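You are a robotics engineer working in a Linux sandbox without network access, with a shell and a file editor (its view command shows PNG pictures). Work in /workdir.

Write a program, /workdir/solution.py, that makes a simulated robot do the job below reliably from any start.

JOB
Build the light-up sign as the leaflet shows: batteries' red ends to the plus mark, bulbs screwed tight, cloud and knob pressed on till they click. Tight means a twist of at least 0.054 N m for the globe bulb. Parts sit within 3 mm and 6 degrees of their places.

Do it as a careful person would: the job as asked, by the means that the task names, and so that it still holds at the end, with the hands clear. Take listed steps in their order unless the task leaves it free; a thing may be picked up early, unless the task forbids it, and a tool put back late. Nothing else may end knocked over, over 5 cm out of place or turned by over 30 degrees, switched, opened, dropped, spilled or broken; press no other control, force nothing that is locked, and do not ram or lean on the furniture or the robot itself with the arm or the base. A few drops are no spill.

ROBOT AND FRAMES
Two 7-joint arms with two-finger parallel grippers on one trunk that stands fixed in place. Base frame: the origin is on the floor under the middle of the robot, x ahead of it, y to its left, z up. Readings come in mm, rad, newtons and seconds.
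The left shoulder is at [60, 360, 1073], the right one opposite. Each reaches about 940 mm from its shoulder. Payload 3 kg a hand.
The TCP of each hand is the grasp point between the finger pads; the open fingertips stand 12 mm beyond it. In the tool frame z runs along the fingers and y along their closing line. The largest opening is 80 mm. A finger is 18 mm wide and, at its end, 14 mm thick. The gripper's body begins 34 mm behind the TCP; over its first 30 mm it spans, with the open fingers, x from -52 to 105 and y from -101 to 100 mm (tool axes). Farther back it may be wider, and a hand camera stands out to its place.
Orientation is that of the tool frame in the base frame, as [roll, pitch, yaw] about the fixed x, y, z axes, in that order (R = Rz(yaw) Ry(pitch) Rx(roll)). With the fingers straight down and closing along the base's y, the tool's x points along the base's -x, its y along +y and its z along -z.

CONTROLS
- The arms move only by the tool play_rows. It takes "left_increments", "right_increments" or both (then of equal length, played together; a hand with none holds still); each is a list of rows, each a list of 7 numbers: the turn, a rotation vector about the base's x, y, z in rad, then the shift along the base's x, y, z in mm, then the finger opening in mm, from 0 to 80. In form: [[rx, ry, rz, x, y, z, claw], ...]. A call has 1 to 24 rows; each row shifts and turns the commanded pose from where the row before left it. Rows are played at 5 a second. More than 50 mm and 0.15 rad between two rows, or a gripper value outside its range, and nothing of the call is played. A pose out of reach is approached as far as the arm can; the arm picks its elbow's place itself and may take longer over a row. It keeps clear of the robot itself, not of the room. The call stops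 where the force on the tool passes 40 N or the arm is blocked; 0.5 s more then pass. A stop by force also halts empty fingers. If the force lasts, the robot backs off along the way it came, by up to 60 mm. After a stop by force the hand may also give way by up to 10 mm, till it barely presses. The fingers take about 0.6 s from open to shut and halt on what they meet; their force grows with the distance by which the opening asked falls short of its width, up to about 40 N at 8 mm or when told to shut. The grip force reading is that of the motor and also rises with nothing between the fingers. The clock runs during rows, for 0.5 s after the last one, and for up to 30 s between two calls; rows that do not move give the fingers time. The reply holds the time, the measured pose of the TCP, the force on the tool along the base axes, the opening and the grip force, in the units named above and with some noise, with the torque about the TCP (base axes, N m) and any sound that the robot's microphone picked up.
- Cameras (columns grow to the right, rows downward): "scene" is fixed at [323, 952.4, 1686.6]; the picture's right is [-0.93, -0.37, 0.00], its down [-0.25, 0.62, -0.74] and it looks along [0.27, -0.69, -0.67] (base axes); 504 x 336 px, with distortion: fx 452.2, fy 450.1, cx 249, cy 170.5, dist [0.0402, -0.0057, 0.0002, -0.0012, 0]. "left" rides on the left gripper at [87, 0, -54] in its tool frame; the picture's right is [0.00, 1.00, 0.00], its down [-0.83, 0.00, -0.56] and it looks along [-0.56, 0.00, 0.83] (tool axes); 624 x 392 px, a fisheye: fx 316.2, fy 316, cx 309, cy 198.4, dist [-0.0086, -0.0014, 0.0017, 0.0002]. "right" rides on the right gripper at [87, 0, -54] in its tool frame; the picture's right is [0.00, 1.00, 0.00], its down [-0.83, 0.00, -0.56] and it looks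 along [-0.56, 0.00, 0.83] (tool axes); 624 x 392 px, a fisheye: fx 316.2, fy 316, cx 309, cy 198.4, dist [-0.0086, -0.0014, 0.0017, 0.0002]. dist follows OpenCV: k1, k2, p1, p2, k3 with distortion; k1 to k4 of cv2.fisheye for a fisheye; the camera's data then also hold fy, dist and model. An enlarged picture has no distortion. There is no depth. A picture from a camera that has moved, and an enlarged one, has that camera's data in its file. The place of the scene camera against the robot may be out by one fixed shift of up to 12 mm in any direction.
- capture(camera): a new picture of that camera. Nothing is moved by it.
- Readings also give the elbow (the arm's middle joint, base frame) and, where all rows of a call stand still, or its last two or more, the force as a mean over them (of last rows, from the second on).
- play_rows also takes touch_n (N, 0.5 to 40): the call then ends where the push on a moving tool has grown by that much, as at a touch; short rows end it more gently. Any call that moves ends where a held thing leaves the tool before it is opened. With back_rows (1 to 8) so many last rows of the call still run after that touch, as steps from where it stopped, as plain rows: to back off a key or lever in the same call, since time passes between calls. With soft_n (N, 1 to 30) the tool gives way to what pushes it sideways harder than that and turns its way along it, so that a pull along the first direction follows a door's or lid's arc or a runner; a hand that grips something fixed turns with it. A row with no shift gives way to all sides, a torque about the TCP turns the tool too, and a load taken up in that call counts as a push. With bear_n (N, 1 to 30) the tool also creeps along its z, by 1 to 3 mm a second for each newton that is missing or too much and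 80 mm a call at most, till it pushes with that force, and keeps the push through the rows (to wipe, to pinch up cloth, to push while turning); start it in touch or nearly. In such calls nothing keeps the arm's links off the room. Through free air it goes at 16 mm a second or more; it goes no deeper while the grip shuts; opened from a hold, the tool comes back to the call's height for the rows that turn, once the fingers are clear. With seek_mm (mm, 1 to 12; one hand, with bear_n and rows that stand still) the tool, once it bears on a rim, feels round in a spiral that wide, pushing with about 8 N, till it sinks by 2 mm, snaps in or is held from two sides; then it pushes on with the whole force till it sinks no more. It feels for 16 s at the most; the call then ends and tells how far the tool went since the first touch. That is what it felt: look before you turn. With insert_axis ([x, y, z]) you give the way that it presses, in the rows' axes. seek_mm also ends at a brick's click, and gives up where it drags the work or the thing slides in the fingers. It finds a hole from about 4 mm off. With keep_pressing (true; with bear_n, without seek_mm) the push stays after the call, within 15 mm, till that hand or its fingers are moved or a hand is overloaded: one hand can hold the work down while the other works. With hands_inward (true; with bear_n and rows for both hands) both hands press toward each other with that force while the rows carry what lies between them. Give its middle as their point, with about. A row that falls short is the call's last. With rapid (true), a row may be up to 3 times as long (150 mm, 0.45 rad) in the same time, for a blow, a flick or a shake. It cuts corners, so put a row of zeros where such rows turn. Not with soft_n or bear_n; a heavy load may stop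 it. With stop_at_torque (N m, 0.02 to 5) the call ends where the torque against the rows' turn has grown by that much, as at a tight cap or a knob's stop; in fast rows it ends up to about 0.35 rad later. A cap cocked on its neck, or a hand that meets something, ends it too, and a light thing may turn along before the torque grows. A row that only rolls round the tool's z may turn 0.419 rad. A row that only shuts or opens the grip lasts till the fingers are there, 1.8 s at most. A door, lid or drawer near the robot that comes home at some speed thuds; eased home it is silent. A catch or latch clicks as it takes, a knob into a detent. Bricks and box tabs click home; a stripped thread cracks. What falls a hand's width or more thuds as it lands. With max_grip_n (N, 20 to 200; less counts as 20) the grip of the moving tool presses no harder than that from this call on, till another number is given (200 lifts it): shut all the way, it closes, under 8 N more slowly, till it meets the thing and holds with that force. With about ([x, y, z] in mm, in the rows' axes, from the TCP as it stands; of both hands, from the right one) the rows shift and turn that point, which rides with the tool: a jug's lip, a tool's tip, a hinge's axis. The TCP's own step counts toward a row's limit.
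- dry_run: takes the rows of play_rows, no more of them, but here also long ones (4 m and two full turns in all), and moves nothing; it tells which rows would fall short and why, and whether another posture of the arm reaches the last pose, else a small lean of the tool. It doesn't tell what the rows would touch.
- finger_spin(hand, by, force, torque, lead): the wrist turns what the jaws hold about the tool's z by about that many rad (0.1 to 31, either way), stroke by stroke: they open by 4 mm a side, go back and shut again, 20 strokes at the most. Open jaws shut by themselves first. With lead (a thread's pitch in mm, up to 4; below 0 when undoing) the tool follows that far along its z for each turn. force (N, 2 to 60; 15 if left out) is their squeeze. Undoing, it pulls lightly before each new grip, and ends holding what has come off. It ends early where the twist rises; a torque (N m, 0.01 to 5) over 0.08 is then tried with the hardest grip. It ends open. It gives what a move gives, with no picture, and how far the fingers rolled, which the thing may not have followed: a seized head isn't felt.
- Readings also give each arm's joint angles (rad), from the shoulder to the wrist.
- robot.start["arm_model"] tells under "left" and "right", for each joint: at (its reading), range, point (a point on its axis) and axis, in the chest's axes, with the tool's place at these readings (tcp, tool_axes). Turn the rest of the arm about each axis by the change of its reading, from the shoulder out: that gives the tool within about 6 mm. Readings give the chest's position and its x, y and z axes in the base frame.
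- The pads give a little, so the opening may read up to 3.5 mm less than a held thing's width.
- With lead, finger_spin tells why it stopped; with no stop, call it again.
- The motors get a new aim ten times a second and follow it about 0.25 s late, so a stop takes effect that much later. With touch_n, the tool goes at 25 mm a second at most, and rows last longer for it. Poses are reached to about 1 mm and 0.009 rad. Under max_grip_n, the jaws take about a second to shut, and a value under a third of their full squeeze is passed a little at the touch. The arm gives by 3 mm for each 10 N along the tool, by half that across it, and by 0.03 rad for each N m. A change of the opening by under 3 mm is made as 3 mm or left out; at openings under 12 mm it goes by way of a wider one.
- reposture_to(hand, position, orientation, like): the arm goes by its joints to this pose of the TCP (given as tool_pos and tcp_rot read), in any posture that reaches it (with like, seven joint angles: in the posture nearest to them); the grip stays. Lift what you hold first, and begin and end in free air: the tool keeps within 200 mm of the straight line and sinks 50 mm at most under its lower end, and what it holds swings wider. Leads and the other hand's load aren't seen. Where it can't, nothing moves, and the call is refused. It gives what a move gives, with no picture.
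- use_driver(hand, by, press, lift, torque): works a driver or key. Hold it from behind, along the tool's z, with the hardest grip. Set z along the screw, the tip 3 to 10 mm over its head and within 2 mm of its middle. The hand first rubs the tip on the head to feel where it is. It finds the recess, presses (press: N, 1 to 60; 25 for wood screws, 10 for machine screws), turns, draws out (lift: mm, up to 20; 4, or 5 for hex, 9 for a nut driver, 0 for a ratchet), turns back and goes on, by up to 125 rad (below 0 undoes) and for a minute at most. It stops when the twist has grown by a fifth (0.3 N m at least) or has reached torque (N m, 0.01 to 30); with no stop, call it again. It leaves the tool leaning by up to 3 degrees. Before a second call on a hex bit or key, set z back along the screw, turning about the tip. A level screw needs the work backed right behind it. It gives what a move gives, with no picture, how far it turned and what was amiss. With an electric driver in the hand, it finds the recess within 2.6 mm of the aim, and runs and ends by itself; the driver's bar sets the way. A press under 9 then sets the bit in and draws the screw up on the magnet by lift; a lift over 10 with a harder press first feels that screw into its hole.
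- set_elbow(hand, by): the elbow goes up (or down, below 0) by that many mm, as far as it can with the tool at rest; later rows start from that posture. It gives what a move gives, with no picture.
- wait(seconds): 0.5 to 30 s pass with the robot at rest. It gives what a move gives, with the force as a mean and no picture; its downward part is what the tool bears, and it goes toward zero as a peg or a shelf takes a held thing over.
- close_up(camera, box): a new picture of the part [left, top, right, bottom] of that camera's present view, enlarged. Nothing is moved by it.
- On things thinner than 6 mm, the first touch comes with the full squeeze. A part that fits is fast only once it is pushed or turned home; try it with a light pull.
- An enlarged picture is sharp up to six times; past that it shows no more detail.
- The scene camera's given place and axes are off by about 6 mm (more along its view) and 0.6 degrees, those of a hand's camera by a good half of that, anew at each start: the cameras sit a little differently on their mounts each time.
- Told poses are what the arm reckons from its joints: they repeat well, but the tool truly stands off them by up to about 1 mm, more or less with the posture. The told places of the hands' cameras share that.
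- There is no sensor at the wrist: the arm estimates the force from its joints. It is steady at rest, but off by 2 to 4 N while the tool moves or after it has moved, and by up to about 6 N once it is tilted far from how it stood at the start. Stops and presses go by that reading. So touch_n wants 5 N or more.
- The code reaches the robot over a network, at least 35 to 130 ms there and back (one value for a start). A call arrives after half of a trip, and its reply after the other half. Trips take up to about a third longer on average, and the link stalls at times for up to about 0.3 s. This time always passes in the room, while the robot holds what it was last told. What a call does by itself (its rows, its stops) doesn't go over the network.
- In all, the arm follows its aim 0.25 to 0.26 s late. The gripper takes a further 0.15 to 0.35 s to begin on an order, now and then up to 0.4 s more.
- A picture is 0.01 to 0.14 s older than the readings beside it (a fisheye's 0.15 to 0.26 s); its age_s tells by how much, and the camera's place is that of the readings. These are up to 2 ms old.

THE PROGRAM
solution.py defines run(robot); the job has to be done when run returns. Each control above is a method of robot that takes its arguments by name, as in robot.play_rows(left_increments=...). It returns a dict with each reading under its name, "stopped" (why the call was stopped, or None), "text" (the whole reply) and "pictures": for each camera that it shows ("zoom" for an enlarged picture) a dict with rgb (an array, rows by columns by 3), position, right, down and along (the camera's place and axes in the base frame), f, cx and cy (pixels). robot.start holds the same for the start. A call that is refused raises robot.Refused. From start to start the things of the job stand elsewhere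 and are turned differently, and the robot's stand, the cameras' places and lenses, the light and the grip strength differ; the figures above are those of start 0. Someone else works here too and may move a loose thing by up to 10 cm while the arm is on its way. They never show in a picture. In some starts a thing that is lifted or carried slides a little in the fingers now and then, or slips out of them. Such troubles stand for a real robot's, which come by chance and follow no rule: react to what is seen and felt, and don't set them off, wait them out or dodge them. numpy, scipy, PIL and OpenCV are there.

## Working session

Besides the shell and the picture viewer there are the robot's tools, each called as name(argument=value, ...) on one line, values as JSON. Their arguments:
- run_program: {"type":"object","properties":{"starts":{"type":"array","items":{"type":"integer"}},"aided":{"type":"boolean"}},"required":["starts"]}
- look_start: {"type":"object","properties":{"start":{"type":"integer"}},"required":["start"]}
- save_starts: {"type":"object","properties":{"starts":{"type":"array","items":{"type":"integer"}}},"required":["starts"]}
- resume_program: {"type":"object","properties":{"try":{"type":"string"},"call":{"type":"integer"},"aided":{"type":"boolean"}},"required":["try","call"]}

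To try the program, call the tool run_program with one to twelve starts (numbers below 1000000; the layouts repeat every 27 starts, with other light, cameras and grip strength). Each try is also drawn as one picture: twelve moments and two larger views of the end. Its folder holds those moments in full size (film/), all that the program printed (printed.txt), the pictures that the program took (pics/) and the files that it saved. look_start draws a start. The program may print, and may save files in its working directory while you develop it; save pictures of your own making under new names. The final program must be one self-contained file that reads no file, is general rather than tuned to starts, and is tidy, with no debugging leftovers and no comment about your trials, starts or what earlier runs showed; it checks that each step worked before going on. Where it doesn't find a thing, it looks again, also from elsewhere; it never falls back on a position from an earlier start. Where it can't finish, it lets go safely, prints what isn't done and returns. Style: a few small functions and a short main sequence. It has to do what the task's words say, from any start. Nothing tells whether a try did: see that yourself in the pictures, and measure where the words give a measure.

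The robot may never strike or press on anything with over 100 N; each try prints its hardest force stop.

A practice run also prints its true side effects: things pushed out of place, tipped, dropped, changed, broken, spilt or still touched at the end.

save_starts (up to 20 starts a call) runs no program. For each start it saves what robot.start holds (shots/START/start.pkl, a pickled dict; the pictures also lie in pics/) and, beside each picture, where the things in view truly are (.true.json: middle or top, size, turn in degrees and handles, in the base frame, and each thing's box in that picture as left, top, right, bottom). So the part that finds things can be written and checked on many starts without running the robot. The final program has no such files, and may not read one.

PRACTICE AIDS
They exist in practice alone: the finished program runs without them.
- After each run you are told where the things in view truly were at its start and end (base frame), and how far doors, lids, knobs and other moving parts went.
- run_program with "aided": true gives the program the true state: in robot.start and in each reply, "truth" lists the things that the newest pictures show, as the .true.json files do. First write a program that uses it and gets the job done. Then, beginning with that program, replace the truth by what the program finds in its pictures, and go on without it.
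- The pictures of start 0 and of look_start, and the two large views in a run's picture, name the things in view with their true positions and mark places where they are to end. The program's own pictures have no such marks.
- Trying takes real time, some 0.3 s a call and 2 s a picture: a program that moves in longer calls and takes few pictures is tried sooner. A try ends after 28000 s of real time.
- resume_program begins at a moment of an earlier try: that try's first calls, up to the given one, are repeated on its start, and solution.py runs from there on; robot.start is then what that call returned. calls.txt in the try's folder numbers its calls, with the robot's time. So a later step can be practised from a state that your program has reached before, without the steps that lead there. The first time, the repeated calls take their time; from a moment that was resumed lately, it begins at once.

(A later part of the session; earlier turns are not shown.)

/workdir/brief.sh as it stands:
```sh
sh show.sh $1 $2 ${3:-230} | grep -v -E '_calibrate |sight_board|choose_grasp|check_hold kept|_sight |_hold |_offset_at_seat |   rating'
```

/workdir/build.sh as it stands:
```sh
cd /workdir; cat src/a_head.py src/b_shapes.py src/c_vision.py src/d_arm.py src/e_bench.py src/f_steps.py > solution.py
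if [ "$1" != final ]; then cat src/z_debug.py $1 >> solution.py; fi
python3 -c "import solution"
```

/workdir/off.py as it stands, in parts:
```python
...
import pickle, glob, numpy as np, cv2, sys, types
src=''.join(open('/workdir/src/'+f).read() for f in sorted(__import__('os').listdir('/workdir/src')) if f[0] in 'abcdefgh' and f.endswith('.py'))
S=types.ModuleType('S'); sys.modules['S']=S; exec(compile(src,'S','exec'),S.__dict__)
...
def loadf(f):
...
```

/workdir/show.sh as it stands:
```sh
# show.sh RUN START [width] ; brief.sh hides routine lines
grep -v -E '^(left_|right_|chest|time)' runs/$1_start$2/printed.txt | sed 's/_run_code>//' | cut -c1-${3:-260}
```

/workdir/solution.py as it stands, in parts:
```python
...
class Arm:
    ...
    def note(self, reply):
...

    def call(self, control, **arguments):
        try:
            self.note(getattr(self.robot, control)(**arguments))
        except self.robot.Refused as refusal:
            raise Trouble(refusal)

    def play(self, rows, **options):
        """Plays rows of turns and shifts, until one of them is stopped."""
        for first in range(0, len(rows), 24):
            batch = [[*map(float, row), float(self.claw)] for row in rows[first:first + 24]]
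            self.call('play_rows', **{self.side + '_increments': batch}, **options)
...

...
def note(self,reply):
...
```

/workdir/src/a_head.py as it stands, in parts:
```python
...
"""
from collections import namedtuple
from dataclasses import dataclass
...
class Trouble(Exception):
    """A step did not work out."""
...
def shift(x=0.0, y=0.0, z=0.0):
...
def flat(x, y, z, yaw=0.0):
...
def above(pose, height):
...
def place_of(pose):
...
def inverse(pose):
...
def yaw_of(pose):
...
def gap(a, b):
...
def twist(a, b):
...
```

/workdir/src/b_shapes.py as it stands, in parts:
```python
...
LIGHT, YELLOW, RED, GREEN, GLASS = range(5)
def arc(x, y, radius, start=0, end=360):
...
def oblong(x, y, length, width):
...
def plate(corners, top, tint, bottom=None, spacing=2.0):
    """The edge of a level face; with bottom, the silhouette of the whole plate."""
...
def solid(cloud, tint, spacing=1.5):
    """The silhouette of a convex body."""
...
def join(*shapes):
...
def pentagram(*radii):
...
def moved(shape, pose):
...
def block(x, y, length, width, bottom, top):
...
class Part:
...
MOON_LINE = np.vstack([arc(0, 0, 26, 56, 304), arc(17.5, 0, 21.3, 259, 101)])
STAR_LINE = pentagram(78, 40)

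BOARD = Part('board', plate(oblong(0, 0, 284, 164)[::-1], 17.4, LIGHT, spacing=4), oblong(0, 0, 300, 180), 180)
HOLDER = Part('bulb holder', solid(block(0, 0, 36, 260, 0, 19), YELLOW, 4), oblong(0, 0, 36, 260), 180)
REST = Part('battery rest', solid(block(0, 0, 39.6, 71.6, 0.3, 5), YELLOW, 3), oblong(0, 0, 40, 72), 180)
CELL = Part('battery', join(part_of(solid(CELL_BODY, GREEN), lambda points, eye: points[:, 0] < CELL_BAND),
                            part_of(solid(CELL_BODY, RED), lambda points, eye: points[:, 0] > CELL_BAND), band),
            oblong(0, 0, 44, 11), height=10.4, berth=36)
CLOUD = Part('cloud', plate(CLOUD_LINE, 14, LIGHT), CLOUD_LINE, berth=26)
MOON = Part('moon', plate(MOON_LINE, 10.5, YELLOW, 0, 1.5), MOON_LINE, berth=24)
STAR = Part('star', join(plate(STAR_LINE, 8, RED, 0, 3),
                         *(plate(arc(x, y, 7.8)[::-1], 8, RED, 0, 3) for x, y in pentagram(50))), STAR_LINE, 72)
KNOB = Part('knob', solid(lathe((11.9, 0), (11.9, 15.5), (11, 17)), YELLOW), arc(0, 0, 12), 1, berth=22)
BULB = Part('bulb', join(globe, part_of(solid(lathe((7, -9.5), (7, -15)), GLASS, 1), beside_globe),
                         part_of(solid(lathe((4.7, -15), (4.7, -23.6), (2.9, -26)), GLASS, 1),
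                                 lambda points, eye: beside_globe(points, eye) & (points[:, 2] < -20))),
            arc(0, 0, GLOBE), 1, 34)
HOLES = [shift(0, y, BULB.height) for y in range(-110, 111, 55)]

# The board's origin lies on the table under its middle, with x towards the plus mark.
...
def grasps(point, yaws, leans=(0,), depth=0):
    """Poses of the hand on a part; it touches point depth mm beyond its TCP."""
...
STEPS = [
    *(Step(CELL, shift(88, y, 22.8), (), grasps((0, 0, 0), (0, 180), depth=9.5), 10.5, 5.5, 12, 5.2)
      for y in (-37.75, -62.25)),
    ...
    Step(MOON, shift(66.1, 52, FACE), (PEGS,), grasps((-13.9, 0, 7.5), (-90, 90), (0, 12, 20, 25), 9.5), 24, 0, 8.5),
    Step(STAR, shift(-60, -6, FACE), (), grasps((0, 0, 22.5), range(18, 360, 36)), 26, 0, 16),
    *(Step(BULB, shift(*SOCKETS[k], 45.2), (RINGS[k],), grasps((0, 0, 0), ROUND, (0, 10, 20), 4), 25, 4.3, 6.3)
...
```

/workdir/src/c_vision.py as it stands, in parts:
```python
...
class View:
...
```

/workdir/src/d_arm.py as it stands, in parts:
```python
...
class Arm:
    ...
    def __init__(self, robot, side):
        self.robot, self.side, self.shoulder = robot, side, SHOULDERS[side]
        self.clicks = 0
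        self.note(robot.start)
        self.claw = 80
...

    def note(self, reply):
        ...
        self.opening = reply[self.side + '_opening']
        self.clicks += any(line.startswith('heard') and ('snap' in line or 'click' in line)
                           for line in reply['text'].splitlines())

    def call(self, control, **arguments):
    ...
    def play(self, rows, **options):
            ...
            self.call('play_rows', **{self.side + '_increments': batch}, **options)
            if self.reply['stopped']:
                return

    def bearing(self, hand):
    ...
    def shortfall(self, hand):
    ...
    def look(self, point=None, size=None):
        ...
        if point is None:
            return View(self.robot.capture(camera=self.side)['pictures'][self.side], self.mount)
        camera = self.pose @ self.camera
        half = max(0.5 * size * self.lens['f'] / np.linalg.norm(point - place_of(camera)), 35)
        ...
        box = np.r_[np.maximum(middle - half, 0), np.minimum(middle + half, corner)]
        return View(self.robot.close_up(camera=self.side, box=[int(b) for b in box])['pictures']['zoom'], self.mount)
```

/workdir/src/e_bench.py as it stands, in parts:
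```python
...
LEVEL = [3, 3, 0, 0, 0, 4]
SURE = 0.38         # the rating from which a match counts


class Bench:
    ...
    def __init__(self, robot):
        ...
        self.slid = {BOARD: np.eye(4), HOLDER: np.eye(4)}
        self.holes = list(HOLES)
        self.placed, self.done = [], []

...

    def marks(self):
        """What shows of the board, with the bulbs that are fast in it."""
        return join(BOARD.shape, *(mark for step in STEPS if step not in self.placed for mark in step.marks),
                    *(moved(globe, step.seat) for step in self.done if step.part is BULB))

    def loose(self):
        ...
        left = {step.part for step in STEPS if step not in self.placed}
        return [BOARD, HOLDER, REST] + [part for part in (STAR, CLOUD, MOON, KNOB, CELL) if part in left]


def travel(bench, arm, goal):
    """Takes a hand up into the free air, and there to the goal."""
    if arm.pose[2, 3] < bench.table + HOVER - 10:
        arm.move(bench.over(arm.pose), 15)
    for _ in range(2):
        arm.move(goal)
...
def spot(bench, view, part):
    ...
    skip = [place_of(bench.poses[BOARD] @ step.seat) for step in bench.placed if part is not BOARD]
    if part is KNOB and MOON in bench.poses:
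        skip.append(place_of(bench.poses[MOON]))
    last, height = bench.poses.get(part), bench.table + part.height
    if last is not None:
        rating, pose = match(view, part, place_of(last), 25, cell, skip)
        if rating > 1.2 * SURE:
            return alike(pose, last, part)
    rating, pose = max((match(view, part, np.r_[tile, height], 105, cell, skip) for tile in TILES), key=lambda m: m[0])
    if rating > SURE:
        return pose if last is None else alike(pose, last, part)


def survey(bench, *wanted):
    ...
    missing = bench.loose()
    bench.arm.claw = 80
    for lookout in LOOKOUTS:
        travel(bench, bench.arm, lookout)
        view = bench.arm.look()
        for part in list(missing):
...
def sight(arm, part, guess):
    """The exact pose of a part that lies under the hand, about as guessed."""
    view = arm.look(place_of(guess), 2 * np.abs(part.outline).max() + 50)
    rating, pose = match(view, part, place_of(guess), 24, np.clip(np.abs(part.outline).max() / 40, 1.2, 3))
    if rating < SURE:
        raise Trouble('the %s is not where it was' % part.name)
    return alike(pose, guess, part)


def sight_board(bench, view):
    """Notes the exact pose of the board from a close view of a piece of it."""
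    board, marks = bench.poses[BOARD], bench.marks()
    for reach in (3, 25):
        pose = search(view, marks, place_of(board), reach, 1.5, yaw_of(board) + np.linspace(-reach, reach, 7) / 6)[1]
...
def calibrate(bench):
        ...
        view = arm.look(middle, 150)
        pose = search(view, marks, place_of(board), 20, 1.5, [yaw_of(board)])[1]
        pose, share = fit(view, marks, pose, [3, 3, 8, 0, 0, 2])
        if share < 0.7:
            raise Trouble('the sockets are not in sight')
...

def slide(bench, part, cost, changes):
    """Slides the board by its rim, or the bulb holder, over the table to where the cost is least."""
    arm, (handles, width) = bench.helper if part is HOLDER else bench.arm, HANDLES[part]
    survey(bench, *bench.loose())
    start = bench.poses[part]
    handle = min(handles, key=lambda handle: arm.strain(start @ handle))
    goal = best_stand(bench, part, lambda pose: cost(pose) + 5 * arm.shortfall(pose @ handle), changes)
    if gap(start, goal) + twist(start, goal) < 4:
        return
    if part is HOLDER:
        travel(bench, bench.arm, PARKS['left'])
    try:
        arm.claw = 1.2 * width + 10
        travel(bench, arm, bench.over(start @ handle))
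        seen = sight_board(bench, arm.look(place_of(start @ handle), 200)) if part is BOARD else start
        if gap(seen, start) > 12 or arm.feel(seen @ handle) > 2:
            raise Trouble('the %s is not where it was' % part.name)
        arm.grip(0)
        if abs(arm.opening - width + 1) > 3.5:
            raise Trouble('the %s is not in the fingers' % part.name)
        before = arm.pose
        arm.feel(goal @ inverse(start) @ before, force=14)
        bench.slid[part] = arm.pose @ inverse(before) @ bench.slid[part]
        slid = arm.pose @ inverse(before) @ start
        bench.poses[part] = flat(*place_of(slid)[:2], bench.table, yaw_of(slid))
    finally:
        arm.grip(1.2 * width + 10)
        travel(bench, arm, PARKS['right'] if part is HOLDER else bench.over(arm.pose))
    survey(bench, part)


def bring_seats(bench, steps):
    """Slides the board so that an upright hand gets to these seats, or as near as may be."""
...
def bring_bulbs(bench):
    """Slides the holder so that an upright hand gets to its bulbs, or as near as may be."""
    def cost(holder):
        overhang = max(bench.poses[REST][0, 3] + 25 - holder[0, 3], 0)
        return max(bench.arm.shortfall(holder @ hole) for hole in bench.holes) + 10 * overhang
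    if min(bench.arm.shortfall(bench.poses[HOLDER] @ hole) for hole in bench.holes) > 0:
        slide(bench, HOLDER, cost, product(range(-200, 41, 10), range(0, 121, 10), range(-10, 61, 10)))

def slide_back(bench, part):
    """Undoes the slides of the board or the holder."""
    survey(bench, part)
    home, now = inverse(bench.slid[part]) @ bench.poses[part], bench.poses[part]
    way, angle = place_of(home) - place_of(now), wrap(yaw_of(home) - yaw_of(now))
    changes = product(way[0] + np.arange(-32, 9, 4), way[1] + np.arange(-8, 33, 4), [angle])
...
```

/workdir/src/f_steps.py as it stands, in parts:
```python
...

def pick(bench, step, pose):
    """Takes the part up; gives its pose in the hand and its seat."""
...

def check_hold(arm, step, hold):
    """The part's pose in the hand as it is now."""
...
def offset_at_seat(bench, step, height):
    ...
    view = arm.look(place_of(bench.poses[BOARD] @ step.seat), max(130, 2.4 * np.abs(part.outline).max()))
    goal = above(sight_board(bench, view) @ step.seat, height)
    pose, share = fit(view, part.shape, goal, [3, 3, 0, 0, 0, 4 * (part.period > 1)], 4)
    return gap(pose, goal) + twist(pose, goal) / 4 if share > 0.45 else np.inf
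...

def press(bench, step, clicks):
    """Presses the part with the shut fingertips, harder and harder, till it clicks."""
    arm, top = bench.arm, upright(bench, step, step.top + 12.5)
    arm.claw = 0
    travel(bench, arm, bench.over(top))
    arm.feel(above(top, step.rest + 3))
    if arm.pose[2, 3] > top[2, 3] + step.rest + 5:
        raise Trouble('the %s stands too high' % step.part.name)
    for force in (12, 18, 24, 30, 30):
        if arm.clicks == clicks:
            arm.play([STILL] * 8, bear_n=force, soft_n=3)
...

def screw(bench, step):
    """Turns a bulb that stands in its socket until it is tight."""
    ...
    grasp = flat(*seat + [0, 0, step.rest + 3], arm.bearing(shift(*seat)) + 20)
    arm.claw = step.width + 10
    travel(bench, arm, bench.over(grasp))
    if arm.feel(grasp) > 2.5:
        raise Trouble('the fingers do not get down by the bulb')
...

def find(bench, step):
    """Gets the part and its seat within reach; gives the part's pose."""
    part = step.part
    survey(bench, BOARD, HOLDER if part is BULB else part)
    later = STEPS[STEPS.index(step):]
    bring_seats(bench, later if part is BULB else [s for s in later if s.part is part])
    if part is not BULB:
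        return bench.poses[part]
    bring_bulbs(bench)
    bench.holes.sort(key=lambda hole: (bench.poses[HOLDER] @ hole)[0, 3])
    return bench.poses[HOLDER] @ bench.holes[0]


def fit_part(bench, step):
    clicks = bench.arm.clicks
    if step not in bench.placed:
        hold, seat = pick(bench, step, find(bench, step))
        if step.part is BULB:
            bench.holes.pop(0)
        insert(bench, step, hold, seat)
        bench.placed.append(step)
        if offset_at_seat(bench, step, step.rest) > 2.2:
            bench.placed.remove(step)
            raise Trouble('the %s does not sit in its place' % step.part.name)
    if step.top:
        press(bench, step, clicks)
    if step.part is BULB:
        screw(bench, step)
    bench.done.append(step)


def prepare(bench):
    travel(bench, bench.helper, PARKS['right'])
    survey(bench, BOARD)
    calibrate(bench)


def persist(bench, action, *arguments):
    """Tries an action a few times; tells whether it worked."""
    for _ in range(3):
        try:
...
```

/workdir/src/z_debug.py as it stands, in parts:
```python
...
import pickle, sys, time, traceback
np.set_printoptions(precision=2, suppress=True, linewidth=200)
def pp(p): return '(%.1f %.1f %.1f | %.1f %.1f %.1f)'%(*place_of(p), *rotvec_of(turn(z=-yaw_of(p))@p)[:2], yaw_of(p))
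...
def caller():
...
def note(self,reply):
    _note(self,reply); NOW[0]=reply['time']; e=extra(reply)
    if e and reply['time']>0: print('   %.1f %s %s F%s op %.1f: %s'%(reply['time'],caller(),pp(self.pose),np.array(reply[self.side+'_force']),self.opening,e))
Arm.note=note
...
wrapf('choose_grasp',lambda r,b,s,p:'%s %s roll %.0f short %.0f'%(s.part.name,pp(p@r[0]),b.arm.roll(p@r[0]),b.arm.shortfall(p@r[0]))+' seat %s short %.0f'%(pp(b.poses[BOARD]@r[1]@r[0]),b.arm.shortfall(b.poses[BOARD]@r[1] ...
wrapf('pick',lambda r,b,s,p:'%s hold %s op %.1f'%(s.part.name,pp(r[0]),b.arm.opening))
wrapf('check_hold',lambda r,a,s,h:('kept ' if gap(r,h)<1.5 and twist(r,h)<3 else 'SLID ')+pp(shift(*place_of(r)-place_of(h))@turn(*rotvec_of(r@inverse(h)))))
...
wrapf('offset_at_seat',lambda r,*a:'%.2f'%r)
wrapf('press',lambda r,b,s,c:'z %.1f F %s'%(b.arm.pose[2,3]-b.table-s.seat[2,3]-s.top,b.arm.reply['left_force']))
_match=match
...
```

```bash
cd /workdir && cat > hv.py <<'E'
from off import *
import re,sys
def cases():
    for d in sorted(glob.glob('runs/014_*')):
        L=open(d+'/printed.txt').read().split('\n'); pose=None; n=0; used=0; last=0
        for l in L:
            m=re.match(r'\s+(\d\d\d)_',l)
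            if m: last=int(m[1])
            m=re.search(r'best_stand bulb holder .* -> \(([-\d.]+) ([-\d.]+) ([-\d.]+) \| \S+ \S+ ([-\d.]+)',l)
            if m: pose=flat(*map(float,m.groups()))
            if 'insert bulb' in l: used+=1
            m=re.search(r'survey .*holder\((\S+) (\S+) (\S+)\)',l)
            if m and pose is not None:
                f=[f for f in sorted(glob.glob(d+'/*_survey.pkl')) if int(f.split('/')[-1][:3])>last]
                if f: last=int(f[0].split('/')[-1][:3]); yield f[0],pose,used
def variants(used,pose):
    holes=sorted(HOLES,key=lambda h:(pose@h)[0,3])
    dark=lambda h: plate(arc(0,h[1,3],5.3)[::-1],19,LIGHT,spacing=2.5)
    def glob_(h,t,sign):
        def s(eye):
            p,a,k=moved(globe,h)(eye); return p[::3],sign*a[::3],k[::3]*0+t
        return s
    B=HOLDER.shape
    return dict(plain=B,holes=join(B,*map(dark,holes)),
      state=join(B,*map(dark,holes[:used]),*(glob_(h,GLASS,1) for h in holes[used:])),
      both=join(B,*map(dark,holes),*(glob_(h,GLASS,1) for h in holes)))
seen=set()
for f,pose,used in cases():
    key=(f.split('/')[1],used,round(pose[0,3]))
    if key in seen: continue
    seen.add(key)
    v=loadf(f)
    if gap(v.hand,LOOKOUTS[0])>5: continue
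    out=[]
    for k,s in variants(used,pose).items():
        sc,p=search(v,s,place_of(pose),70,4,yaw_of(pose)+np.array([-3.5,0,3.5]))
        p,sh=fit(v,s,p,LEVEL,6)
        out.append('%s %4.0f %.2f'%(k,(inverse(pose)@p)[1,3],sc*sh))
    print(f[9:24],'%d x%.0f'%(used,pose[0,3]),' | '.join(out))
E
python3 hv.py
```

```text
start1/052_surv 1 x633 plain   19 0.03 | holes   29 0.03 | state  -26 0.02 | both  -22 0.02
start1/062_surv 2 x633 plain    1 0.41 | holes    0 0.37 | state    0 0.44 | both    0 0.30
start1/069_surv 3 x633 plain    1 0.43 | holes    0 0.43 | state   -0 0.48 | both    0 0.29
start1/076_surv 4 x633 plain    1 0.46 | holes    0 0.52 | state    0 0.53 | both    0 0.29
start1/083_surv 5 x633 plain    1 0.50 | holes    0 0.59 | state    0 0.59 | both    0 0.30
start1/091_surv 5 x732 plain   -0 0.65 | holes    1 0.70 | state    1 0.70 | both    1 0.37
start10/043_sur 0 x646 plain   67 0.01 | holes   28 0.01 | state   56 0.01 | both  -77 0.01
start10/053_sur 1 x646 plain   -6 0.36 | holes    6 0.31 | state    1 0.43 | both    2 0.29
start10/063_sur 2 x646 plain   -6 0.39 | holes    1 0.39 | state    1 0.46 | both    2 0.30
start10/071_sur 3 x646 plain   -6 0.41 | holes    1 0.45 | state    1 0.50 | both    1 0.30
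start10/078_sur 4 x646 plain   -6 0.44 | holes    1 0.51 | state    1 0.55 | both    1 0.30
start10/086_sur 5 x642 plain   -2 0.51 | holes   -3 0.59 | state   -3 0.59 | both   -3 0.31
start10/094_sur 5 x794 plain   -2 0.56 | holes   -1 0.60 | state   -1 0.60 | both   -1 0.31
start13/063_sur 2 x646 plain  -36 0.01 | holes  -31 0.03 | state  -38 0.03 | both   78 0.02
start13/072_sur 3 x646 plain    1 0.52 | holes    1 0.49 | state    1 0.56 | both    1 0.33
start13/079_sur 4 x646 plain    1 0.54 | holes    1 0.56 | state    1 0.60 | both    1 0.33
start13/086_sur 5 x646 plain    1 0.59 | holes    1 0.65 | state    1 0.65 | both    1 0.34
start13/094_sur 5 x695 plain   -2 0.65 | holes   -1 0.69 | state   -1 0.69 | both   -1 0.38
start27/064_sur 1 x717 plain    0 0.52 | holes    1 0.55 | state    0 0.44 | both    1 0.41
start30/056_sur 1 x625 plain   47 0.02 | holes  -63 0.02 | state   37 0.01 | both   47 0.01
start30/066_sur 2 x625 plain   -4 0.33 | holes    1 0.37 | state    1 0.41 | both    1 0.28
start30/074_sur 3 x625 plain   -2 0.38 | holes    1 0.40 | state    1 0.44 | both    1 0.27
start30/082_sur 4 x625 plain   -6 0.39 | holes    1 0.46 | state    1 0.47 | both    1 0.27
start30/084_sur 4 x630 plain    0 0.40 | holes    6 0.46 | state    6 0.48 | both    6 0.28
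start30/092_sur 5 x630 plain    6 0.46 | holes    6 0.54 | state    6 0.54 | both    6 0.28
start30/100_sur 5 x744 plain   -2 0.65 | holes   -1 0.68 | state   -1 0.68 | both   -1 0.40
start32/048_sur 0 x630 plain   -8 0.01 | holes    7 0.02 | state   39 0.01 | both   41 0.01
start32/058_sur 1 x630 plain   -5 0.35 | holes    4 0.32 | state  -55 0.25 | both    1 0.25
start32/066_sur 2 x630 plain   -7 0.36 | holes    2 0.36 | state  -54 0.27 | both    1 0.26
start32/074_sur 3 x630 plain   -7 0.39 | holes    1 0.41 | state  -54 0.32 | both    1 0.26
start32/082_sur 3 x806 plain   56 0.03 | holes   29 0.02 | state   29 0.02 | both  -68 0.00
start36/063_sur 2 x656 plain   -4 0.01 | holes   -5 0.02 | state   -5 0.02 | both   -5 0.01
start36/072_sur 3 x656 plain    1 0.57 | holes    1 0.51 | state    1 0.60 | both    1 0.34
start36/079_sur 4 x656 plain    1 0.60 | holes    1 0.60 | state    1 0.63 | both    1 0.34
start36/086_sur 5 x656 plain    2 0.65 | holes    2 0.68 | state    2 0.68 | both    2 0.36
start36/094_sur 5 x695 plain    0 0.61 | holes    1 0.65 | state    1 0.65 | both    1 0.41
start39/063_sur 2 x623 plain    1 0.02 | holes  -61 0.04 | state   29 0.01 | both  -61 0.03
start39/073_sur 3 x623 plain  -15 0.35 | holes    1 0.41 | state    1 0.45 | both    1 0.28
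start39/081_sur 4 x623 plain  -16 0.38 | holes    1 0.48 | state    1 0.49 | both    1 0.28
start39/089_sur 5 x622 plain   -0 0.44 | holes   -0 0.55 | state   -0 0.55 | both   -0 0.28
start39/097_sur 5 x742 plain   -2 0.65 | holes   -1 0.70 | state   -1 0.70 | both   -1 0.36
start4/049_surv 0 x784 plain    0 0.47 | holes    1 0.42 | state    0 0.35 | both    1 0.32
start6/049_surv 0 x691 plain   -0 0.52 | holes    0 0.53 | state   -0 0.40 | both    1 0.40
start7/055_surv 0 x714 plain   -0 0.52 | holes    2 0.53 | state   -0 0.44 | both    1 0.41
start8/062_surv 1 x703 plain    0 0.57 | holes    0 0.56 | state    0 0.49 | both    0 0.43
```

```bash
cd /workdir && sh show.sh 014 13 200 | head -22; sh show.sh 014 7 200 | grep -A8 'left the tool' | cut -c1-200;  sh show.sh 014 32 200 | grep -B2 -A4 'left the tool'
```

```text
4.8 survey board(800 63 -90) holder(701 -132 86) rest(620 66 93) star(808 381 62) cloud(603 156 -60) moon(613 329 -125) knob(646 -18 4) battery(642 66 -88) [6.9s]
   ratings board 0.71 holder 0.52 rest 0.49 star 0.63 cloud 0.78 moon 0.80 knob 0.82 battery 0.70
   002_calibrate prepare>calibrate 1.00 (793.6 68.3 749.5 | 0.0 0.0 -89.6) d (-9.5 -2.0 9.5 | 0.0 0.0 0.0)
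   003_calibrate prepare>calibrate 0.48 (796.4 69.0 745.5 | 0.0 0.0 -89.6) d (-8.2 -2.7 5.5 | 0.0 0.0 0.0)
trouble: the sockets are not in sight
21.6 survey board(800 69 -90) holder(701 -132 86) rest(620 65 93) star(809 381 62) cloud(603 156 -60) moon(613 329 -124) knob(646 -18 4) battery(642 66 -88) [0.9s]
   ratings board 0.71 holder 0.50 rest 0.48 star 0.62 cloud 0.79 moon 0.79 knob 0.83 battery 0.70
   005_calibrate prepare>calibrate 1.00 (793.3 68.7 750.0 | 0.0 0.0 -89.6) d (-8.4 -3.5 10.0 | 0.0 0.0 0.0)
   006_calibrate prepare>calibrate 1.00 (790.3 68.6 749.4 | 0.0 0.0 -89.5) d (-9.9 -3.6 9.4 | 0.0 0.0 0.1)
   007_calibrate prepare>calibrate 1.00 (789.2 70.9 750.1 | 0.0 0.0 -89.6) d (-6.3 -3.5 10.1 | 0.0 0.0 0.0)
   008_calibrate prepare>calibrate 1.00 (788.5 74.7 748.8 | 0.0 0.0 -89.6) d (-3.3 2.0 8.8 | 0.0 0.0 -0.0)
   009_calibrate prepare>calibrate 1.00 (791.7 75.2 749.6 | 0.0 0.0 -89.6) d (-8.0 3.0 9.6 | 0.0 0.0 -0.0)
39.1 calibrate (array([ 4.06, -5.54,  7.32,  0.14, -0.28,  0.14]), np.float64(740.3395477645479)) [0.8s]
45.6 survey board(791 69 -90) holder(696 -124 85) rest(615 69 92) star(800 376 62) cloud(599 158 -60) moon(608 325 -124) knob(640 -13 0) battery(594 69 -88) [5.2s]
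   ratings board 0.86 holder 0.49 rest 0.52 star 0.61 cloud 0.77 moon 0.79 knob 0.61 battery 0.68
52.5 survey board(791 69 -90) holder(696 -124 85) rest(615 69 92) star(800 376 62) cloud(599 157 -60) moon(608 325 -125) knob(638 -10 0) battery(594 69 -88) [0.9s]
   ratings board 0.87 holder 0.50 rest 0.50 star 0.59 cloud 0.78 moon 0.78 knob 0.55 battery 0.68
52.5 best_stand board (790.9 69.0 740.3 | 0.0 0.0 -89.7) -> (784.9 69.0 740.3 | 0.0 0.0 -89.7) cost 0.0 [0.1s]
   012_slide bring_seats>slide>sight_board 0.87 (792.9 71.4 740.3 | 0.0 0.0 -89.8) d (0.7 0.5 0.0 | 0.0 0.0 0.0)
73.8 survey board(785 69 -90) holder(696 -124 85) rest(615 69 92) star(800 376 62) cloud(599 158 -60) moon(608 325 -123) knob(640 -13 0) battery(594 69 -88) [0.9s]
   ratings board 0.86 holder 0.50 rest 0.52 star 0.59 cloud 0.78 moon 0.75 knob 0.63 battery 0.69
73.8 choose_grasp battery (594.4 68.9 760.2 | 0.0 0.0 -87.8) roll -14 short 0 seat (747.3 -18.7 772.6 | 0.0 0.0 -90.0) short 0 [0.0s]
   163.5 insert>travel>move (613.5 189.0 821.1 | -0.1 0.1 -71.1) F[ 0.8 -1.1  1.4] op 21.3: stopped in row 5 (left hand): the held thing left the tool; the commanded pose is now the measured one
trouble: the cloud slipped out of the fingers
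171.4 survey board(776 67 -85) holder(714 -151 87) rest(602 59 92) star(772 359 4) cloud(620 186 -69) moon(584 337 -126) knob(595 -47 0) [0.7s]
   ratings board 0.89 holder 0.52 rest 0.60 star 0.66 cloud 0.77 moon 0.72 knob 0.55
171.4 choose_grasp cloud (617.9 188.9 757.7 | 0.0 0.0 -68.9) roll -7 short 0 seat (732.4 -21.9 788.0 | 0.0 0.0 -85.0) short 0 [0.0s]
   026_sight sight>match>match 1.00 (620.7 186.6 740.7 | 0.0 0.0 -69.1) d (0.3 -0.7 0.0 | 0.0 0.0 -1.4)
   rating cloud 0.78
   027_hold fit_part>pick 0.79 (620.9 186.6 740.7 | 0.0 0.0 -70.0) d (0.1 0.3 0.0 | 0.0 0.0 -0.9)
182.2 pick cloud hold (3.0 1.3 -17.3 | 0.2 -0.2 -0.7) op 49.9 [0.5s]
   021_hold fit_part>pick 0.77 (613.1 222.0 740.9 | 0.0 0.0 -69.3) d (0.9 0.2 0.0 | 0.0 0.0 -1.0)
137.6 pick cloud hold (4.3 1.2 -17.1 | -0.1 -0.0 -0.8) op 50.0 [0.5s]
   139.4 insert>travel>move (610.0 225.8 844.4 | 0.2 -0.1 -68.5) F[ 0.5  1.7 -0.8] op 4.1: stopped in row 6 (left hand): the held thing left the tool; the commanded pose is now the measured one
trouble: the cloud slipped out of the fingers
147.4 survey board(784 75 -85) holder(801 -135 84) rest(600 111 107) star(821 340 54) cloud(640 203 -153) moon(641 357 -104) knob(589 38 -0) [2.1s]
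   ratings board 0.88 holder 0.39 rest 0.63 star 0.64 cloud 0.62 moon 0.79 knob 0.76
147.4 choose_grasp cloud (642.5 205.1 757.9 | 0.0 0.0 -153.3) roll -93 short 0 seat (740.2 -13.5 788.2 | 0.0 0.0 -85.4) short 0 [0.0s]
```

```bash
cd /workdir && cp -r src src_014 && python3 - <<'E'
import re
def sub(f,a,b,n=1):
    s=open(f).read(); assert s.count(a)>=1,(f,a); open(f,'w').write(s.replace(a,b) if n==0 else s.replace(a,b,n))
B='src/b_shapes.py'
sub(B,"""HOLDER = Part('bulb holder', solid(block(0, 0, 36, 260, 0, 19), YELLOW, 4), oblong(0, 0, 36, 260), 180)
""","""HOLDER = Part('bulb holder', join(solid(block(0, 0, 36, 260, 0, 19), YELLOW, 4),
                                  *(plate(arc(0, y, 5.3)[::-1], 19, LIGHT, spacing=2.5) for y in HOLES)),
              oblong(0, 0, 36, 260), 180)
""")
sub(B,"HOLES = [shift(0, y, BULB.height) for y in range(-110, 111, 55)]\n","")
sub(B,"STAR_LINE = pentagram(78, 40)\n","STAR_LINE = pentagram(78, 40)\nHOLES = range(-110, 111, 55)\n")
sub(B,"grasps((0, 0, 22.5), range(18, 360, 36))","grasps((0, 0, 22.5), range(18, 360, 36), (0, 12, 24))")

D='src/d_arm.py'
sub(D,"        self.clicks = 0\n","        self.clicked = False\n")
sub(D,"""        self.clicks += any(line.startswith('heard') and ('snap' in line or 'click' in line)
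                           for line in reply['text'].splitlines())
""","""        self.clicked |= bool(re.search('heard.*(snap|click)', reply['text']))
""")
sub(D,"""            if self.reply['stopped']:
                return
""","""            if 'left the tool' in str(self.reply['stopped']):
                raise Trouble('the part slipped out of the fingers')
            if self.reply['stopped']:
                return
""")
sub('src/a_head.py',"from collections import namedtuple","import re\nfrom collections import namedtuple")

E_='src/e_bench.py'
sub(E_,"        self.holes = list(HOLES)\n","")
sub(E_,'''        return [BOARD, HOLDER, REST] + [part for part in (STAR, CLOUD, MOON, KNOB, CELL) if part in left]
''','''        return [BOARD, HOLDER, REST] + [part for part in (STAR, CLOUD, MOON, KNOB, CELL) if part in left]

    def holes(self):
        """The places of bulbs in the holder, near ones first: those still to be emptied, and the others."""
        holes = sorted((shift(0, y, BULB.height) for y in HOLES), key=lambda hole: (self.poses[HOLDER] @ hole)[0, 3])
        used = sum(step.part is BULB for step in self.placed)
        return holes[used:], holes[:used]
''')
sub(E_,'''def travel(bench, arm, goal):
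    """Takes a hand up into the free air, and there to the goal."""
    if arm.pose[2, 3] < bench.table + HOVER - 10:
        arm.move(bench.over(arm.pose), 15)
''','''def travel(bench, arm, goal, claw=None):
    """Takes a hand up into the free air, and there to the goal, setting its opening on the way."""
    if arm.pose[2, 3] < bench.table + HOVER - 10:
        arm.move(bench.over(arm.pose), 15)
    if claw is not None:
        arm.claw = claw
''')
sub(E_,'''    last, height = bench.poses.get(part), bench.table + part.height
    if last is not None:
        rating, pose = match(view, part, place_of(last), 25, cell, skip)
        if rating > 1.2 * SURE:
            return alike(pose, last, part)
    rating, pose = max((match(view, part, np.r_[tile, height], 105, cell, skip) for tile in TILES), key=lambda m: m[0])
    if rating > SURE:
        return pose if last is None else alike(pose, last, part)
''','''    last, matches = bench.poses.get(part), []
    if last is not None:
        rating, pose = match(view, part, place_of(last), 25, cell, skip)
        matches.append((STAYS * rating, pose))
    if last is None or rating < 1.2 * SURE:
        matches += [match(view, part, np.r_[tile, bench.table + part.height], 105, cell, skip) for tile in TILES]
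    rating, pose = max(matches, key=lambda found: found[0])
    if rating > SURE:
        return pose if last is None else alike(pose, last, part)
''')
sub(E_,"SURE = 0.38         # the rating from which a match counts\n","SURE = 0.38         # the rating from which a match in a wide view counts\nSTAYS = 1.25        # by so much a match counts more at the place where the thing last was\n")
sub(E_,'''    bench.arm.claw = 80
    for lookout in LOOKOUTS:
        travel(bench, bench.arm, lookout)
''','''    for lookout in LOOKOUTS:
        travel(bench, bench.arm, lookout, 80)
''')
sub(E_,'''    """The exact pose of a part that lies under the hand, about as guessed."""''','''    """The exact pose of a part that lies under the hand, about as guessed, or None."""''')
sub(E_,'''    if rating < SURE:
        raise Trouble('the %s is not where it was' % part.name)
    return alike(pose, guess, part)
''','''    if rating > SURE / 2:
        return alike(pose, guess, part)
''')
sub(E_,'''        pose = search(view, marks, place_of(board), 20, 1.5, [yaw_of(board)])[1]
        pose, share = fit(view, marks, pose, [3, 3, 8, 0, 0, 2])
''','''        pose = max((search(view, marks, place_of(above(board, height)), 25, 1.5, [yaw_of(board)])
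                    for height in range(-12, 13, 6)), key=lambda found: found[0])[1]
        pose, share = fit(view, marks, pose, [3, 3, 8, 0, 0, 2])
''')
s=open(E_).read()
i=s.index('def slide(bench'); j=s.index('def bring_seats')
s=s[:i]+'''def slide(bench, part, cost, changes):
    """Slides the board by its rim, or the bulb holder, over the table to where the cost is least."""
    arm, (handles, width) = bench.helper if part is HOLDER else bench.arm, HANDLES[part]
    start = bench.poses[part]
    handle = min(handles, key=lambda handle: arm.strain(start @ handle))
    goal = best_stand(bench, part, lambda pose: cost(pose) + 5 * arm.shortfall(pose @ handle), changes)
    if gap(start, goal) + twist(start, goal) < 4:
        return
    if part is HOLDER:
        travel(bench, bench.arm, PARKS['left'])
    try:
        travel(bench, arm, bench.over(start @ handle), 1.2 * width + 10)
        seen = sight_board(bench, arm.look(place_of(start @ handle), 200)) if part is BOARD else start
        if gap(seen, start) > 12 or arm.feel(seen @ handle) > 2:
            raise Trouble('the %s is not where it was' % part.name)
        arm.grip(0)
        if abs(arm.opening - width + 1) > 3.5:
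            raise Trouble('the %s is not in the fingers' % part.name)
        before = arm.pose
        arm.feel(goal @ inverse(start) @ before, force=14)
        bench.slid[part] = arm.pose @ inverse(before) @ bench.slid[part]
        slid = arm.pose @ inverse(before) @ start
        bench.poses[part] = flat(*place_of(slid)[:2], bench.table, yaw_of(slid))
    finally:
        arm.grip(1.2 * width + 10)
        travel(bench, arm, PARKS['right'] if part is HOLDER else bench.over(arm.pose))
    survey(bench, part)


'''+s[j:]
open(E_,'w').write(s)
sub(E_,'''    def cost(holder):
        overhang = max(bench.poses[REST][0, 3] + 25 - holder[0, 3], 0)
        return max(bench.arm.shortfall(holder @ hole) for hole in bench.holes) + 10 * overhang
    if min(bench.arm.shortfall(bench.poses[HOLDER] @ hole) for hole in bench.holes) > 0:
''','''    holes = bench.holes()[0]

    def cost(holder):
        overhang = max(bench.poses[REST][0, 3] + 25 - holder[0, 3], 0)
        return max(bench.arm.shortfall(holder @ hole) for hole in holes) + 10 * overhang
    if min(bench.arm.shortfall(bench.poses[HOLDER] @ hole) for hole in holes) > 0:
''')

F='src/f_steps.py'
s=open(F).read()
i=s.index('def pick(bench'); j=s.index('def check_hold')
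s=s[:i]+'''def find(bench, step):
    """Gets the part and its seat within reach; gives the poses at which to look for the part."""
    part = step.part
    survey(bench, BOARD, HOLDER if part is BULB else part)
    later = STEPS[STEPS.index(step):]
    bring_seats(bench, later if part is BULB else [s for s in later if s.part is part])
    guesses = [bench.poses[part]] if part in bench.poses else []
    if part is BULB:
        bring_bulbs(bench)
        guesses += [bench.poses[HOLDER] @ hole for holes in bench.holes() for hole in holes]
    return guesses


def reach_for(bench, step):
    """Sets the open fingers down round the part; gives the part's pose and its seat."""
    arm, part = bench.arm, step.part
    for guess in find(bench, step):
        grasp, seat = choose_grasp(bench, step, guess)
        travel(bench, arm, bench.over(guess @ grasp), step.width + 2 * SLACK)
        pose = sight(arm, part, guess)
        if pose is not None:
            if arm.feel(pose @ grasp) > 2.5:
                raise Trouble('the fingers do not get down by the %s' % part.name)
            return pose, seat
    raise Trouble('the %s is not where it was' % part.name)


def take(arm, step, pose):
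    """Grips the part; gives its pose in the hand."""
    part = step.part
    arm.grip(0)
    view = look_at_hold(arm, part, inverse(arm.pose) @ pose)
    seen, share = fit(view, part.shape, pose, [2, 2, 0, 0, 0, 3 * (part.period > 1)])
    if abs(arm.opening - step.width + 1) > 3.5 or share < 0.4:
        raise Trouble('the %s is not well in the fingers' % part.name)
    return inverse(arm.pose) @ seen


def put_back(bench, step, hand):
    """Lets go; what is still in the fingers goes back to where the hand took it."""
    arm = bench.arm
    if arm.opening > step.width / 2 and gap(arm.pose, hand) > 3:
        travel(bench, arm, bench.over(hand))
        arm.feel(hand)
    arm.grip(step.width + 2 * SLACK)


'''+s[j:]
i=s.index('def find(bench, step):',s.index('def screw')); 
s=s[:i]+'''def place(bench, step):
    """Takes the part from the table to its seat."""
    arm, part = bench.arm, step.part
    pose, seat = reach_for(bench, step)
    hand, arm.clicked = arm.pose, False
    try:
        insert(bench, step, take(arm, step, pose), seat)
    except Trouble:
        put_back(bench, step, hand)
        raise
    bench.poses[part] = above(bench.poses[BOARD] @ seat, step.rest)
    if offset_at_seat(bench, step, step.rest) > 2.2:
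        raise Trouble('the %s does not sit in its place' % part.name)
    del bench.poses[part]
    bench.placed.append(step)


def fit_part(bench, step):
    if step not in bench.placed:
        place(bench, step)
    if step.top:
        press(bench, step)
    if step.part is BULB:
        screw(bench, step)
    bench.done.append(step)


def prepare(bench):
    travel(bench, bench.helper, PARKS['right'])
    survey(bench, BOARD)
    calibrate(bench)
    survey(bench, *bench.loose())


def persist(bench, action, *arguments):
    """Tries an action a few times; tells whether it worked."""
    for _ in range(4):
        try:
            action(bench, *arguments)
            return True
        except Trouble as trouble:
            print('trouble:', trouble)
    return False


def run(robot):
    bench = Bench(robot)
    if persist(bench, prepare):
        for step in STEPS:
            if not persist(bench, fit_part, step):
                break
    undone = [step.part.name for step in STEPS if step not in bench.done]
    undone += [part.name + ' back in its place' for part in (HOLDER, BOARD) if not persist(bench, slide_back, part)]
    persist(bench, travel, bench.arm, PARKS['left'], 80)
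    print('not done: ' + ', '.join(undone) if undone else 'the sign is built')
'''
open(F,'w').write(s)
sub(F,"def press(bench, step, clicks):","def press(bench, step):")
sub(F,"""    arm.claw = 0
    travel(bench, arm, bench.over(top))
""","""    travel(bench, arm, bench.over(top))
    arm.grip(0)
""")
sub(F,"arm.clicks == clicks","not arm.clicked",0)
sub(F,"""    arm.claw = step.width + 10
    travel(bench, arm, bench.over(grasp))
""","""    travel(bench, arm, bench.over(grasp), step.width + 10)
""")
sub(F,"""    goal = above(sight_board(bench, view) @ step.seat, height)
""","""    goal = above(sight_board(bench, view, step) @ step.seat, height)
""")
sub(E_,'''    def marks(self):
        """What shows of the board, with the bulbs that are fast in it."""
        return join(BOARD.shape, *(mark for step in STEPS if step not in self.placed for mark in step.marks),
''','''    def marks(self, *covered):
        """What shows of the board, with the bulbs that are fast in it."""
        bare = [step for step in STEPS if step not in (*self.placed, *covered)]
        return join(BOARD.shape, *(mark for step in bare for mark in step.marks),
''')
sub(E_,"def sight_board(bench, view):","def sight_board(bench, view, *covered):")
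sub(E_,"board, marks = bench.poses[BOARD], bench.marks()\n    for reach","board, marks = bench.poses[BOARD], bench.marks(*covered)\n    for reach")
sub(E_,'''    """Undoes the slides of the board or the holder."""
''','''    """Undoes the slides of the board or the holder."""
    if np.allclose(bench.slid[part], np.eye(4)):
        return
''')
sub(E_,"""    if part is KNOB and MOON in bench.poses:
""","""    if part is KNOB and MOON in bench.poses:
""")
Z='src/z_debug.py'
sub(Z,"np.set_printoptions(","""_print=print; LOG=[]
def print(*a):
    t=' '.join(map(str,a))
    if not LOG: LOG.append(open('log.txt','w'))
    LOG[0].write(t+'\\n'); LOG[0].flush()
    if t.startswith(('trouble','not done','the sign')): _print('%.0f'%NOW[0],t)
np.set_printoptions(""")
sub(Z,"wrapf('pick',lambda r,b,s,p:'%s hold %s op %.1f'%(s.part.name,pp(r[0]),b.arm.opening))","wrapf('take',lambda r,a,s,p:'%s hold %s op %.1f'%(s.part.name,pp(r),a.opening))")
sub(Z,"lambda r,b,s,c:'z %.1f F","lambda r,b,s:'z %.1f F")
E
sed -i 's/printed.txt/log.txt/' show.sh; sh build.sh && grep -n "def check_hold" -B3 -A16 src/f_steps.py | head -40
```

```text
70-    arm.grip(step.width + 2 * SLACK)
71-
72-
73:def check_hold(arm, step, hold):
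74-    """The part's pose in the hand as it is now."""
75-    if arm.opening < step.width / 2:
76-        raise Trouble('the %s slipped out of the fingers' % step.part.name)
77-    view, pose = look_at_hold(arm, step.part, hold), arm.pose @ hold
78-    slack = [3, 1, 3, 2, 6, 3 * (step.part.period > 1)]
79-    seen, share = fit(view, step.part.shape, pose, slack, 4, arm.pose[:3, :3])
80-    if share < 0.4:
81-        raise Trouble('the %s has turned in the fingers' % step.part.name)
82-    # One picture tells the distance only roughly: within that doubt, a part has slid straight down.
83-    seen, ray = inverse(arm.pose) @ seen, place_of(hold) - place_of(arm.camera)
84-    return shift(*ray / ray[0] * np.clip(hold[0, 3] - seen[0, 3], -2, 2)) @ seen
85-
86-
87-def insert(bench, step, hold, seat):
88-    """Lowers the held part into its seat and lets go of it."""
89-    arm = bench.arm
```

```bash
cd /workdir && cat > ed.py <<'E'
def sub(f,a,b,n=1):
    f='/workdir/src/'+f
    s=open(f).read(); assert s.count(a)>=1,(f,a); open(f,'w').write(s.replace(a,b) if n==0 else s.replace(a,b,n))
def between(f,a,b,new):
    f='/workdir/src/'+f
    s=open(f).read(); i=s.index(a); j=s.index(b,i+1) if b else len(s); open(f,'w').write(s[:i]+new+s[j:])
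A,B,C,D,E,F,Z='a_head.py b_shapes.py c_vision.py d_arm.py e_bench.py f_steps.py z_debug.py'.split()
E
python3 - <<'E'
from ed import *
sub(F,"""    travel(bench, arm, bench.over(top))
    arm.grip(0)
""","""    travel(bench, arm, bench.over(top), 0)
""")
sub(F,"""    arm = bench.arm
    if arm.opening > step.width / 2 and gap""","""    arm = bench.arm
    arm.grip(0)
    if arm.opening > step.width / 2 and gap""")
sub(D,"""            return View(self.robot.capture(camera=self.side)['pictures'][self.side], self.mount)
""","""            self.call('capture', camera=self.side)
            return View(self.reply['pictures'][self.side], self.mount)
""")
sub(D,"""        return View(self.robot.close_up(camera=self.side, box=[int(b) for b in box])['pictures']['zoom'], self.mount)
""","""        self.call('close_up', camera=self.side, box=[int(b) for b in box])
        return View(self.reply['pictures']['zoom'], self.mount)
""")
sub(Z,"if e and reply['time']>0:","if e and reply['time']>0 and 'look' not in caller():")
E
sh build.sh; grep -n -i "close_up\|capture" -r runs/008*/printed.txt | head -3
```

```text
(no output)
```

run_program(starts=[31])

```text
start 31: the program crashed; ended at 6 s after 5 calls; force stops 0; side effects: none; picture: runs/015_start31/film.png
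truly, at the start (base frame, mm): sign board middle [779.0, 81.0, 757.0], turned -85.0 degrees; large star middle [759.0, 385.0, 751.0], turned -93.0 degrees; crescent moon middle [603.0, 355.0, 745.0], turned -135.0 degrees; globe bulb middle [674.0, -118.0, 767.0], turned -88.0 degrees; globe bulb middle [729.0, -117.0, 767.0], turned -88.0 degrees; globe bulb middle [784.0, -115.0, 767.0], turned -88.0 degrees; globe bulb middle [839.0, -114.0, 767.0], turned -88.0 degrees; globe bulb middle [894.0, -112.0, 767.0], turned -88.0 degrees; small battery middle [592.0, 53.0, 751.0], turned -78.0 degrees; small battery middle [633.0, 62.0, 751.0], turned -78.0 degrees; cloud cover middle [593.0, 188.0, 747.0], turned -86.0 degrees; dimmer knob middle [641.0, -18.0, 748.0], turned -110.0 degrees; bulb holder middle [784.0, -115.0, 749.0], turned -88.0 degrees; battery rest middle [613.0, 58.0, 744.0], turned -78.0 degrees
truly, at the end (base frame, mm): sign board middle [779.0, 81.0, 757.0], turned -85.0 degrees; large star middle [759.0, 385.0, 751.0], turned -93.0 degrees; crescent moon middle [603.0, 355.0, 745.0], turned -135.0 degrees; globe bulb middle [674.0, -118.0, 767.0], turned -88.0 degrees; globe bulb middle [729.0, -117.0, 767.0], turned -88.0 degrees; globe bulb middle [784.0, -115.0, 767.0], turned -88.0 degrees; globe bulb middle [839.0, -114.0, 767.0], turned -88.0 degrees; globe bulb middle [894.0, -112.0, 767.0], turned -88.0 degrees; small battery middle [592.0, 53.0, 751.0], turned -78.0 degrees; small battery middle [633.0, 62.0, 751.0], turned -78.0 degrees; cloud cover middle [593.0, 188.0, 747.0], turned -86.0 degrees; dimmer knob middle [641.0, -18.0, 748.0], turned -110.0 degrees; battery rest middle [613.0, 58.0, 744.0], turned -78.0 degrees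; bulb holder middle [784.0, -115.0, 749.0], turned -88.0 degrees
Traceback (most recent call last):
  File "solution.py", line 1042, in run
    try: _run(robot)
         ~~~~^^^^^^^
  File "solution.py", line 962, in run
    if persist(bench, prepare):
       ~~~~~~~^^^^^^^^^^^^^^^^
  File "solution.py", line 953, in persist
    action(bench, *arguments)
    ~~~~~~^^^^^^^^^^^^^^^^^^^
  File "solution.py", line 944, in prepare
    survey(bench, BOARD)
    ~~~~~~^^^^^^^^^^^^^^
  File "solution.py", line 1039, in survey
    RATE.clear(); _survey(b,*a); print('   ratings',' '.join('%s %.2f'%(k.name.split()[-1],v) for k,v in RATE.items()))
                  ~~~~~~~^^^^^^
  File "solution.py", line 1019, in w
    t=time.process_time(); r=f(*a,**k); print('%.1f %s'%(NOW[0],name),show(r,*a),'[%.1fs]'%(time.process_time()-t)); return r
                             ~^^^^^^^^
  File "solution.py", line 606, in survey
    view = bench.arm.look()
  File "solution.py", line 998, in look
    flush(); v=_look(self,*a); COUNT[0]+=1
               ~~~~~^^^^^^^^^
  File "solution.py", line 504, in look
    self.call('capture', camera=self.side)
    ~~~~~~~~~^^^^^^^^^^^^^^^^^^^^^^^^^^^^^
  File "solution.py", line 438, in call
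    self.note(getattr(self.robot, control)(**arguments))
    ~~~~~~~~~^^^^^^^^^^^^^^^^^^^^^^^^^^^^^^^^^^^^^^^^^^^
  File "solution.py", line 991, in note
    _note(self,reply); NOW[0]=reply['time']; e=extra(reply)
    ~~~~~^^^^^^^^^^^^
  File "solution.py", line 431, in note
    self.pose = shift(*reply[self.side + '_tool_pos'])
                       ~~~~~^^^^^^^^^^^^^^^^^^^^^^^^^
KeyError: 'left_tool_pos'
```

```bash
cd /workdir && python3 - <<'E'
from ed import *
between(D,"    def call(self","    def play(",'''    def call(self, control, **arguments):
        try:
            reply = getattr(self.robot, control)(**arguments)
        except self.robot.Refused as refusal:
            raise Trouble(refusal)
        if self.side + '_tool_pos' in reply:
            self.note(reply)
        return reply

''')
sub(D,"""            self.call('capture', camera=self.side)
            return View(self.reply['pictures'][self.side], self.mount)
""","""            return View(self.call('capture', camera=self.side)['pictures'][self.side], self.mount)
""")
sub(D,"""        self.call('close_up', camera=self.side, box=[int(b) for b in box])
        return View(self.reply['pictures']['zoom'], self.mount)
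""","""        return View(self.call('close_up', camera=self.side, box=[int(b) for b in box])['pictures']['zoom'], self.mount)
""")
E
sh build.sh; python3 -m pyflakes solution.py 2>&1 | head
```

```text
python3.13: No module named pyflakes
```

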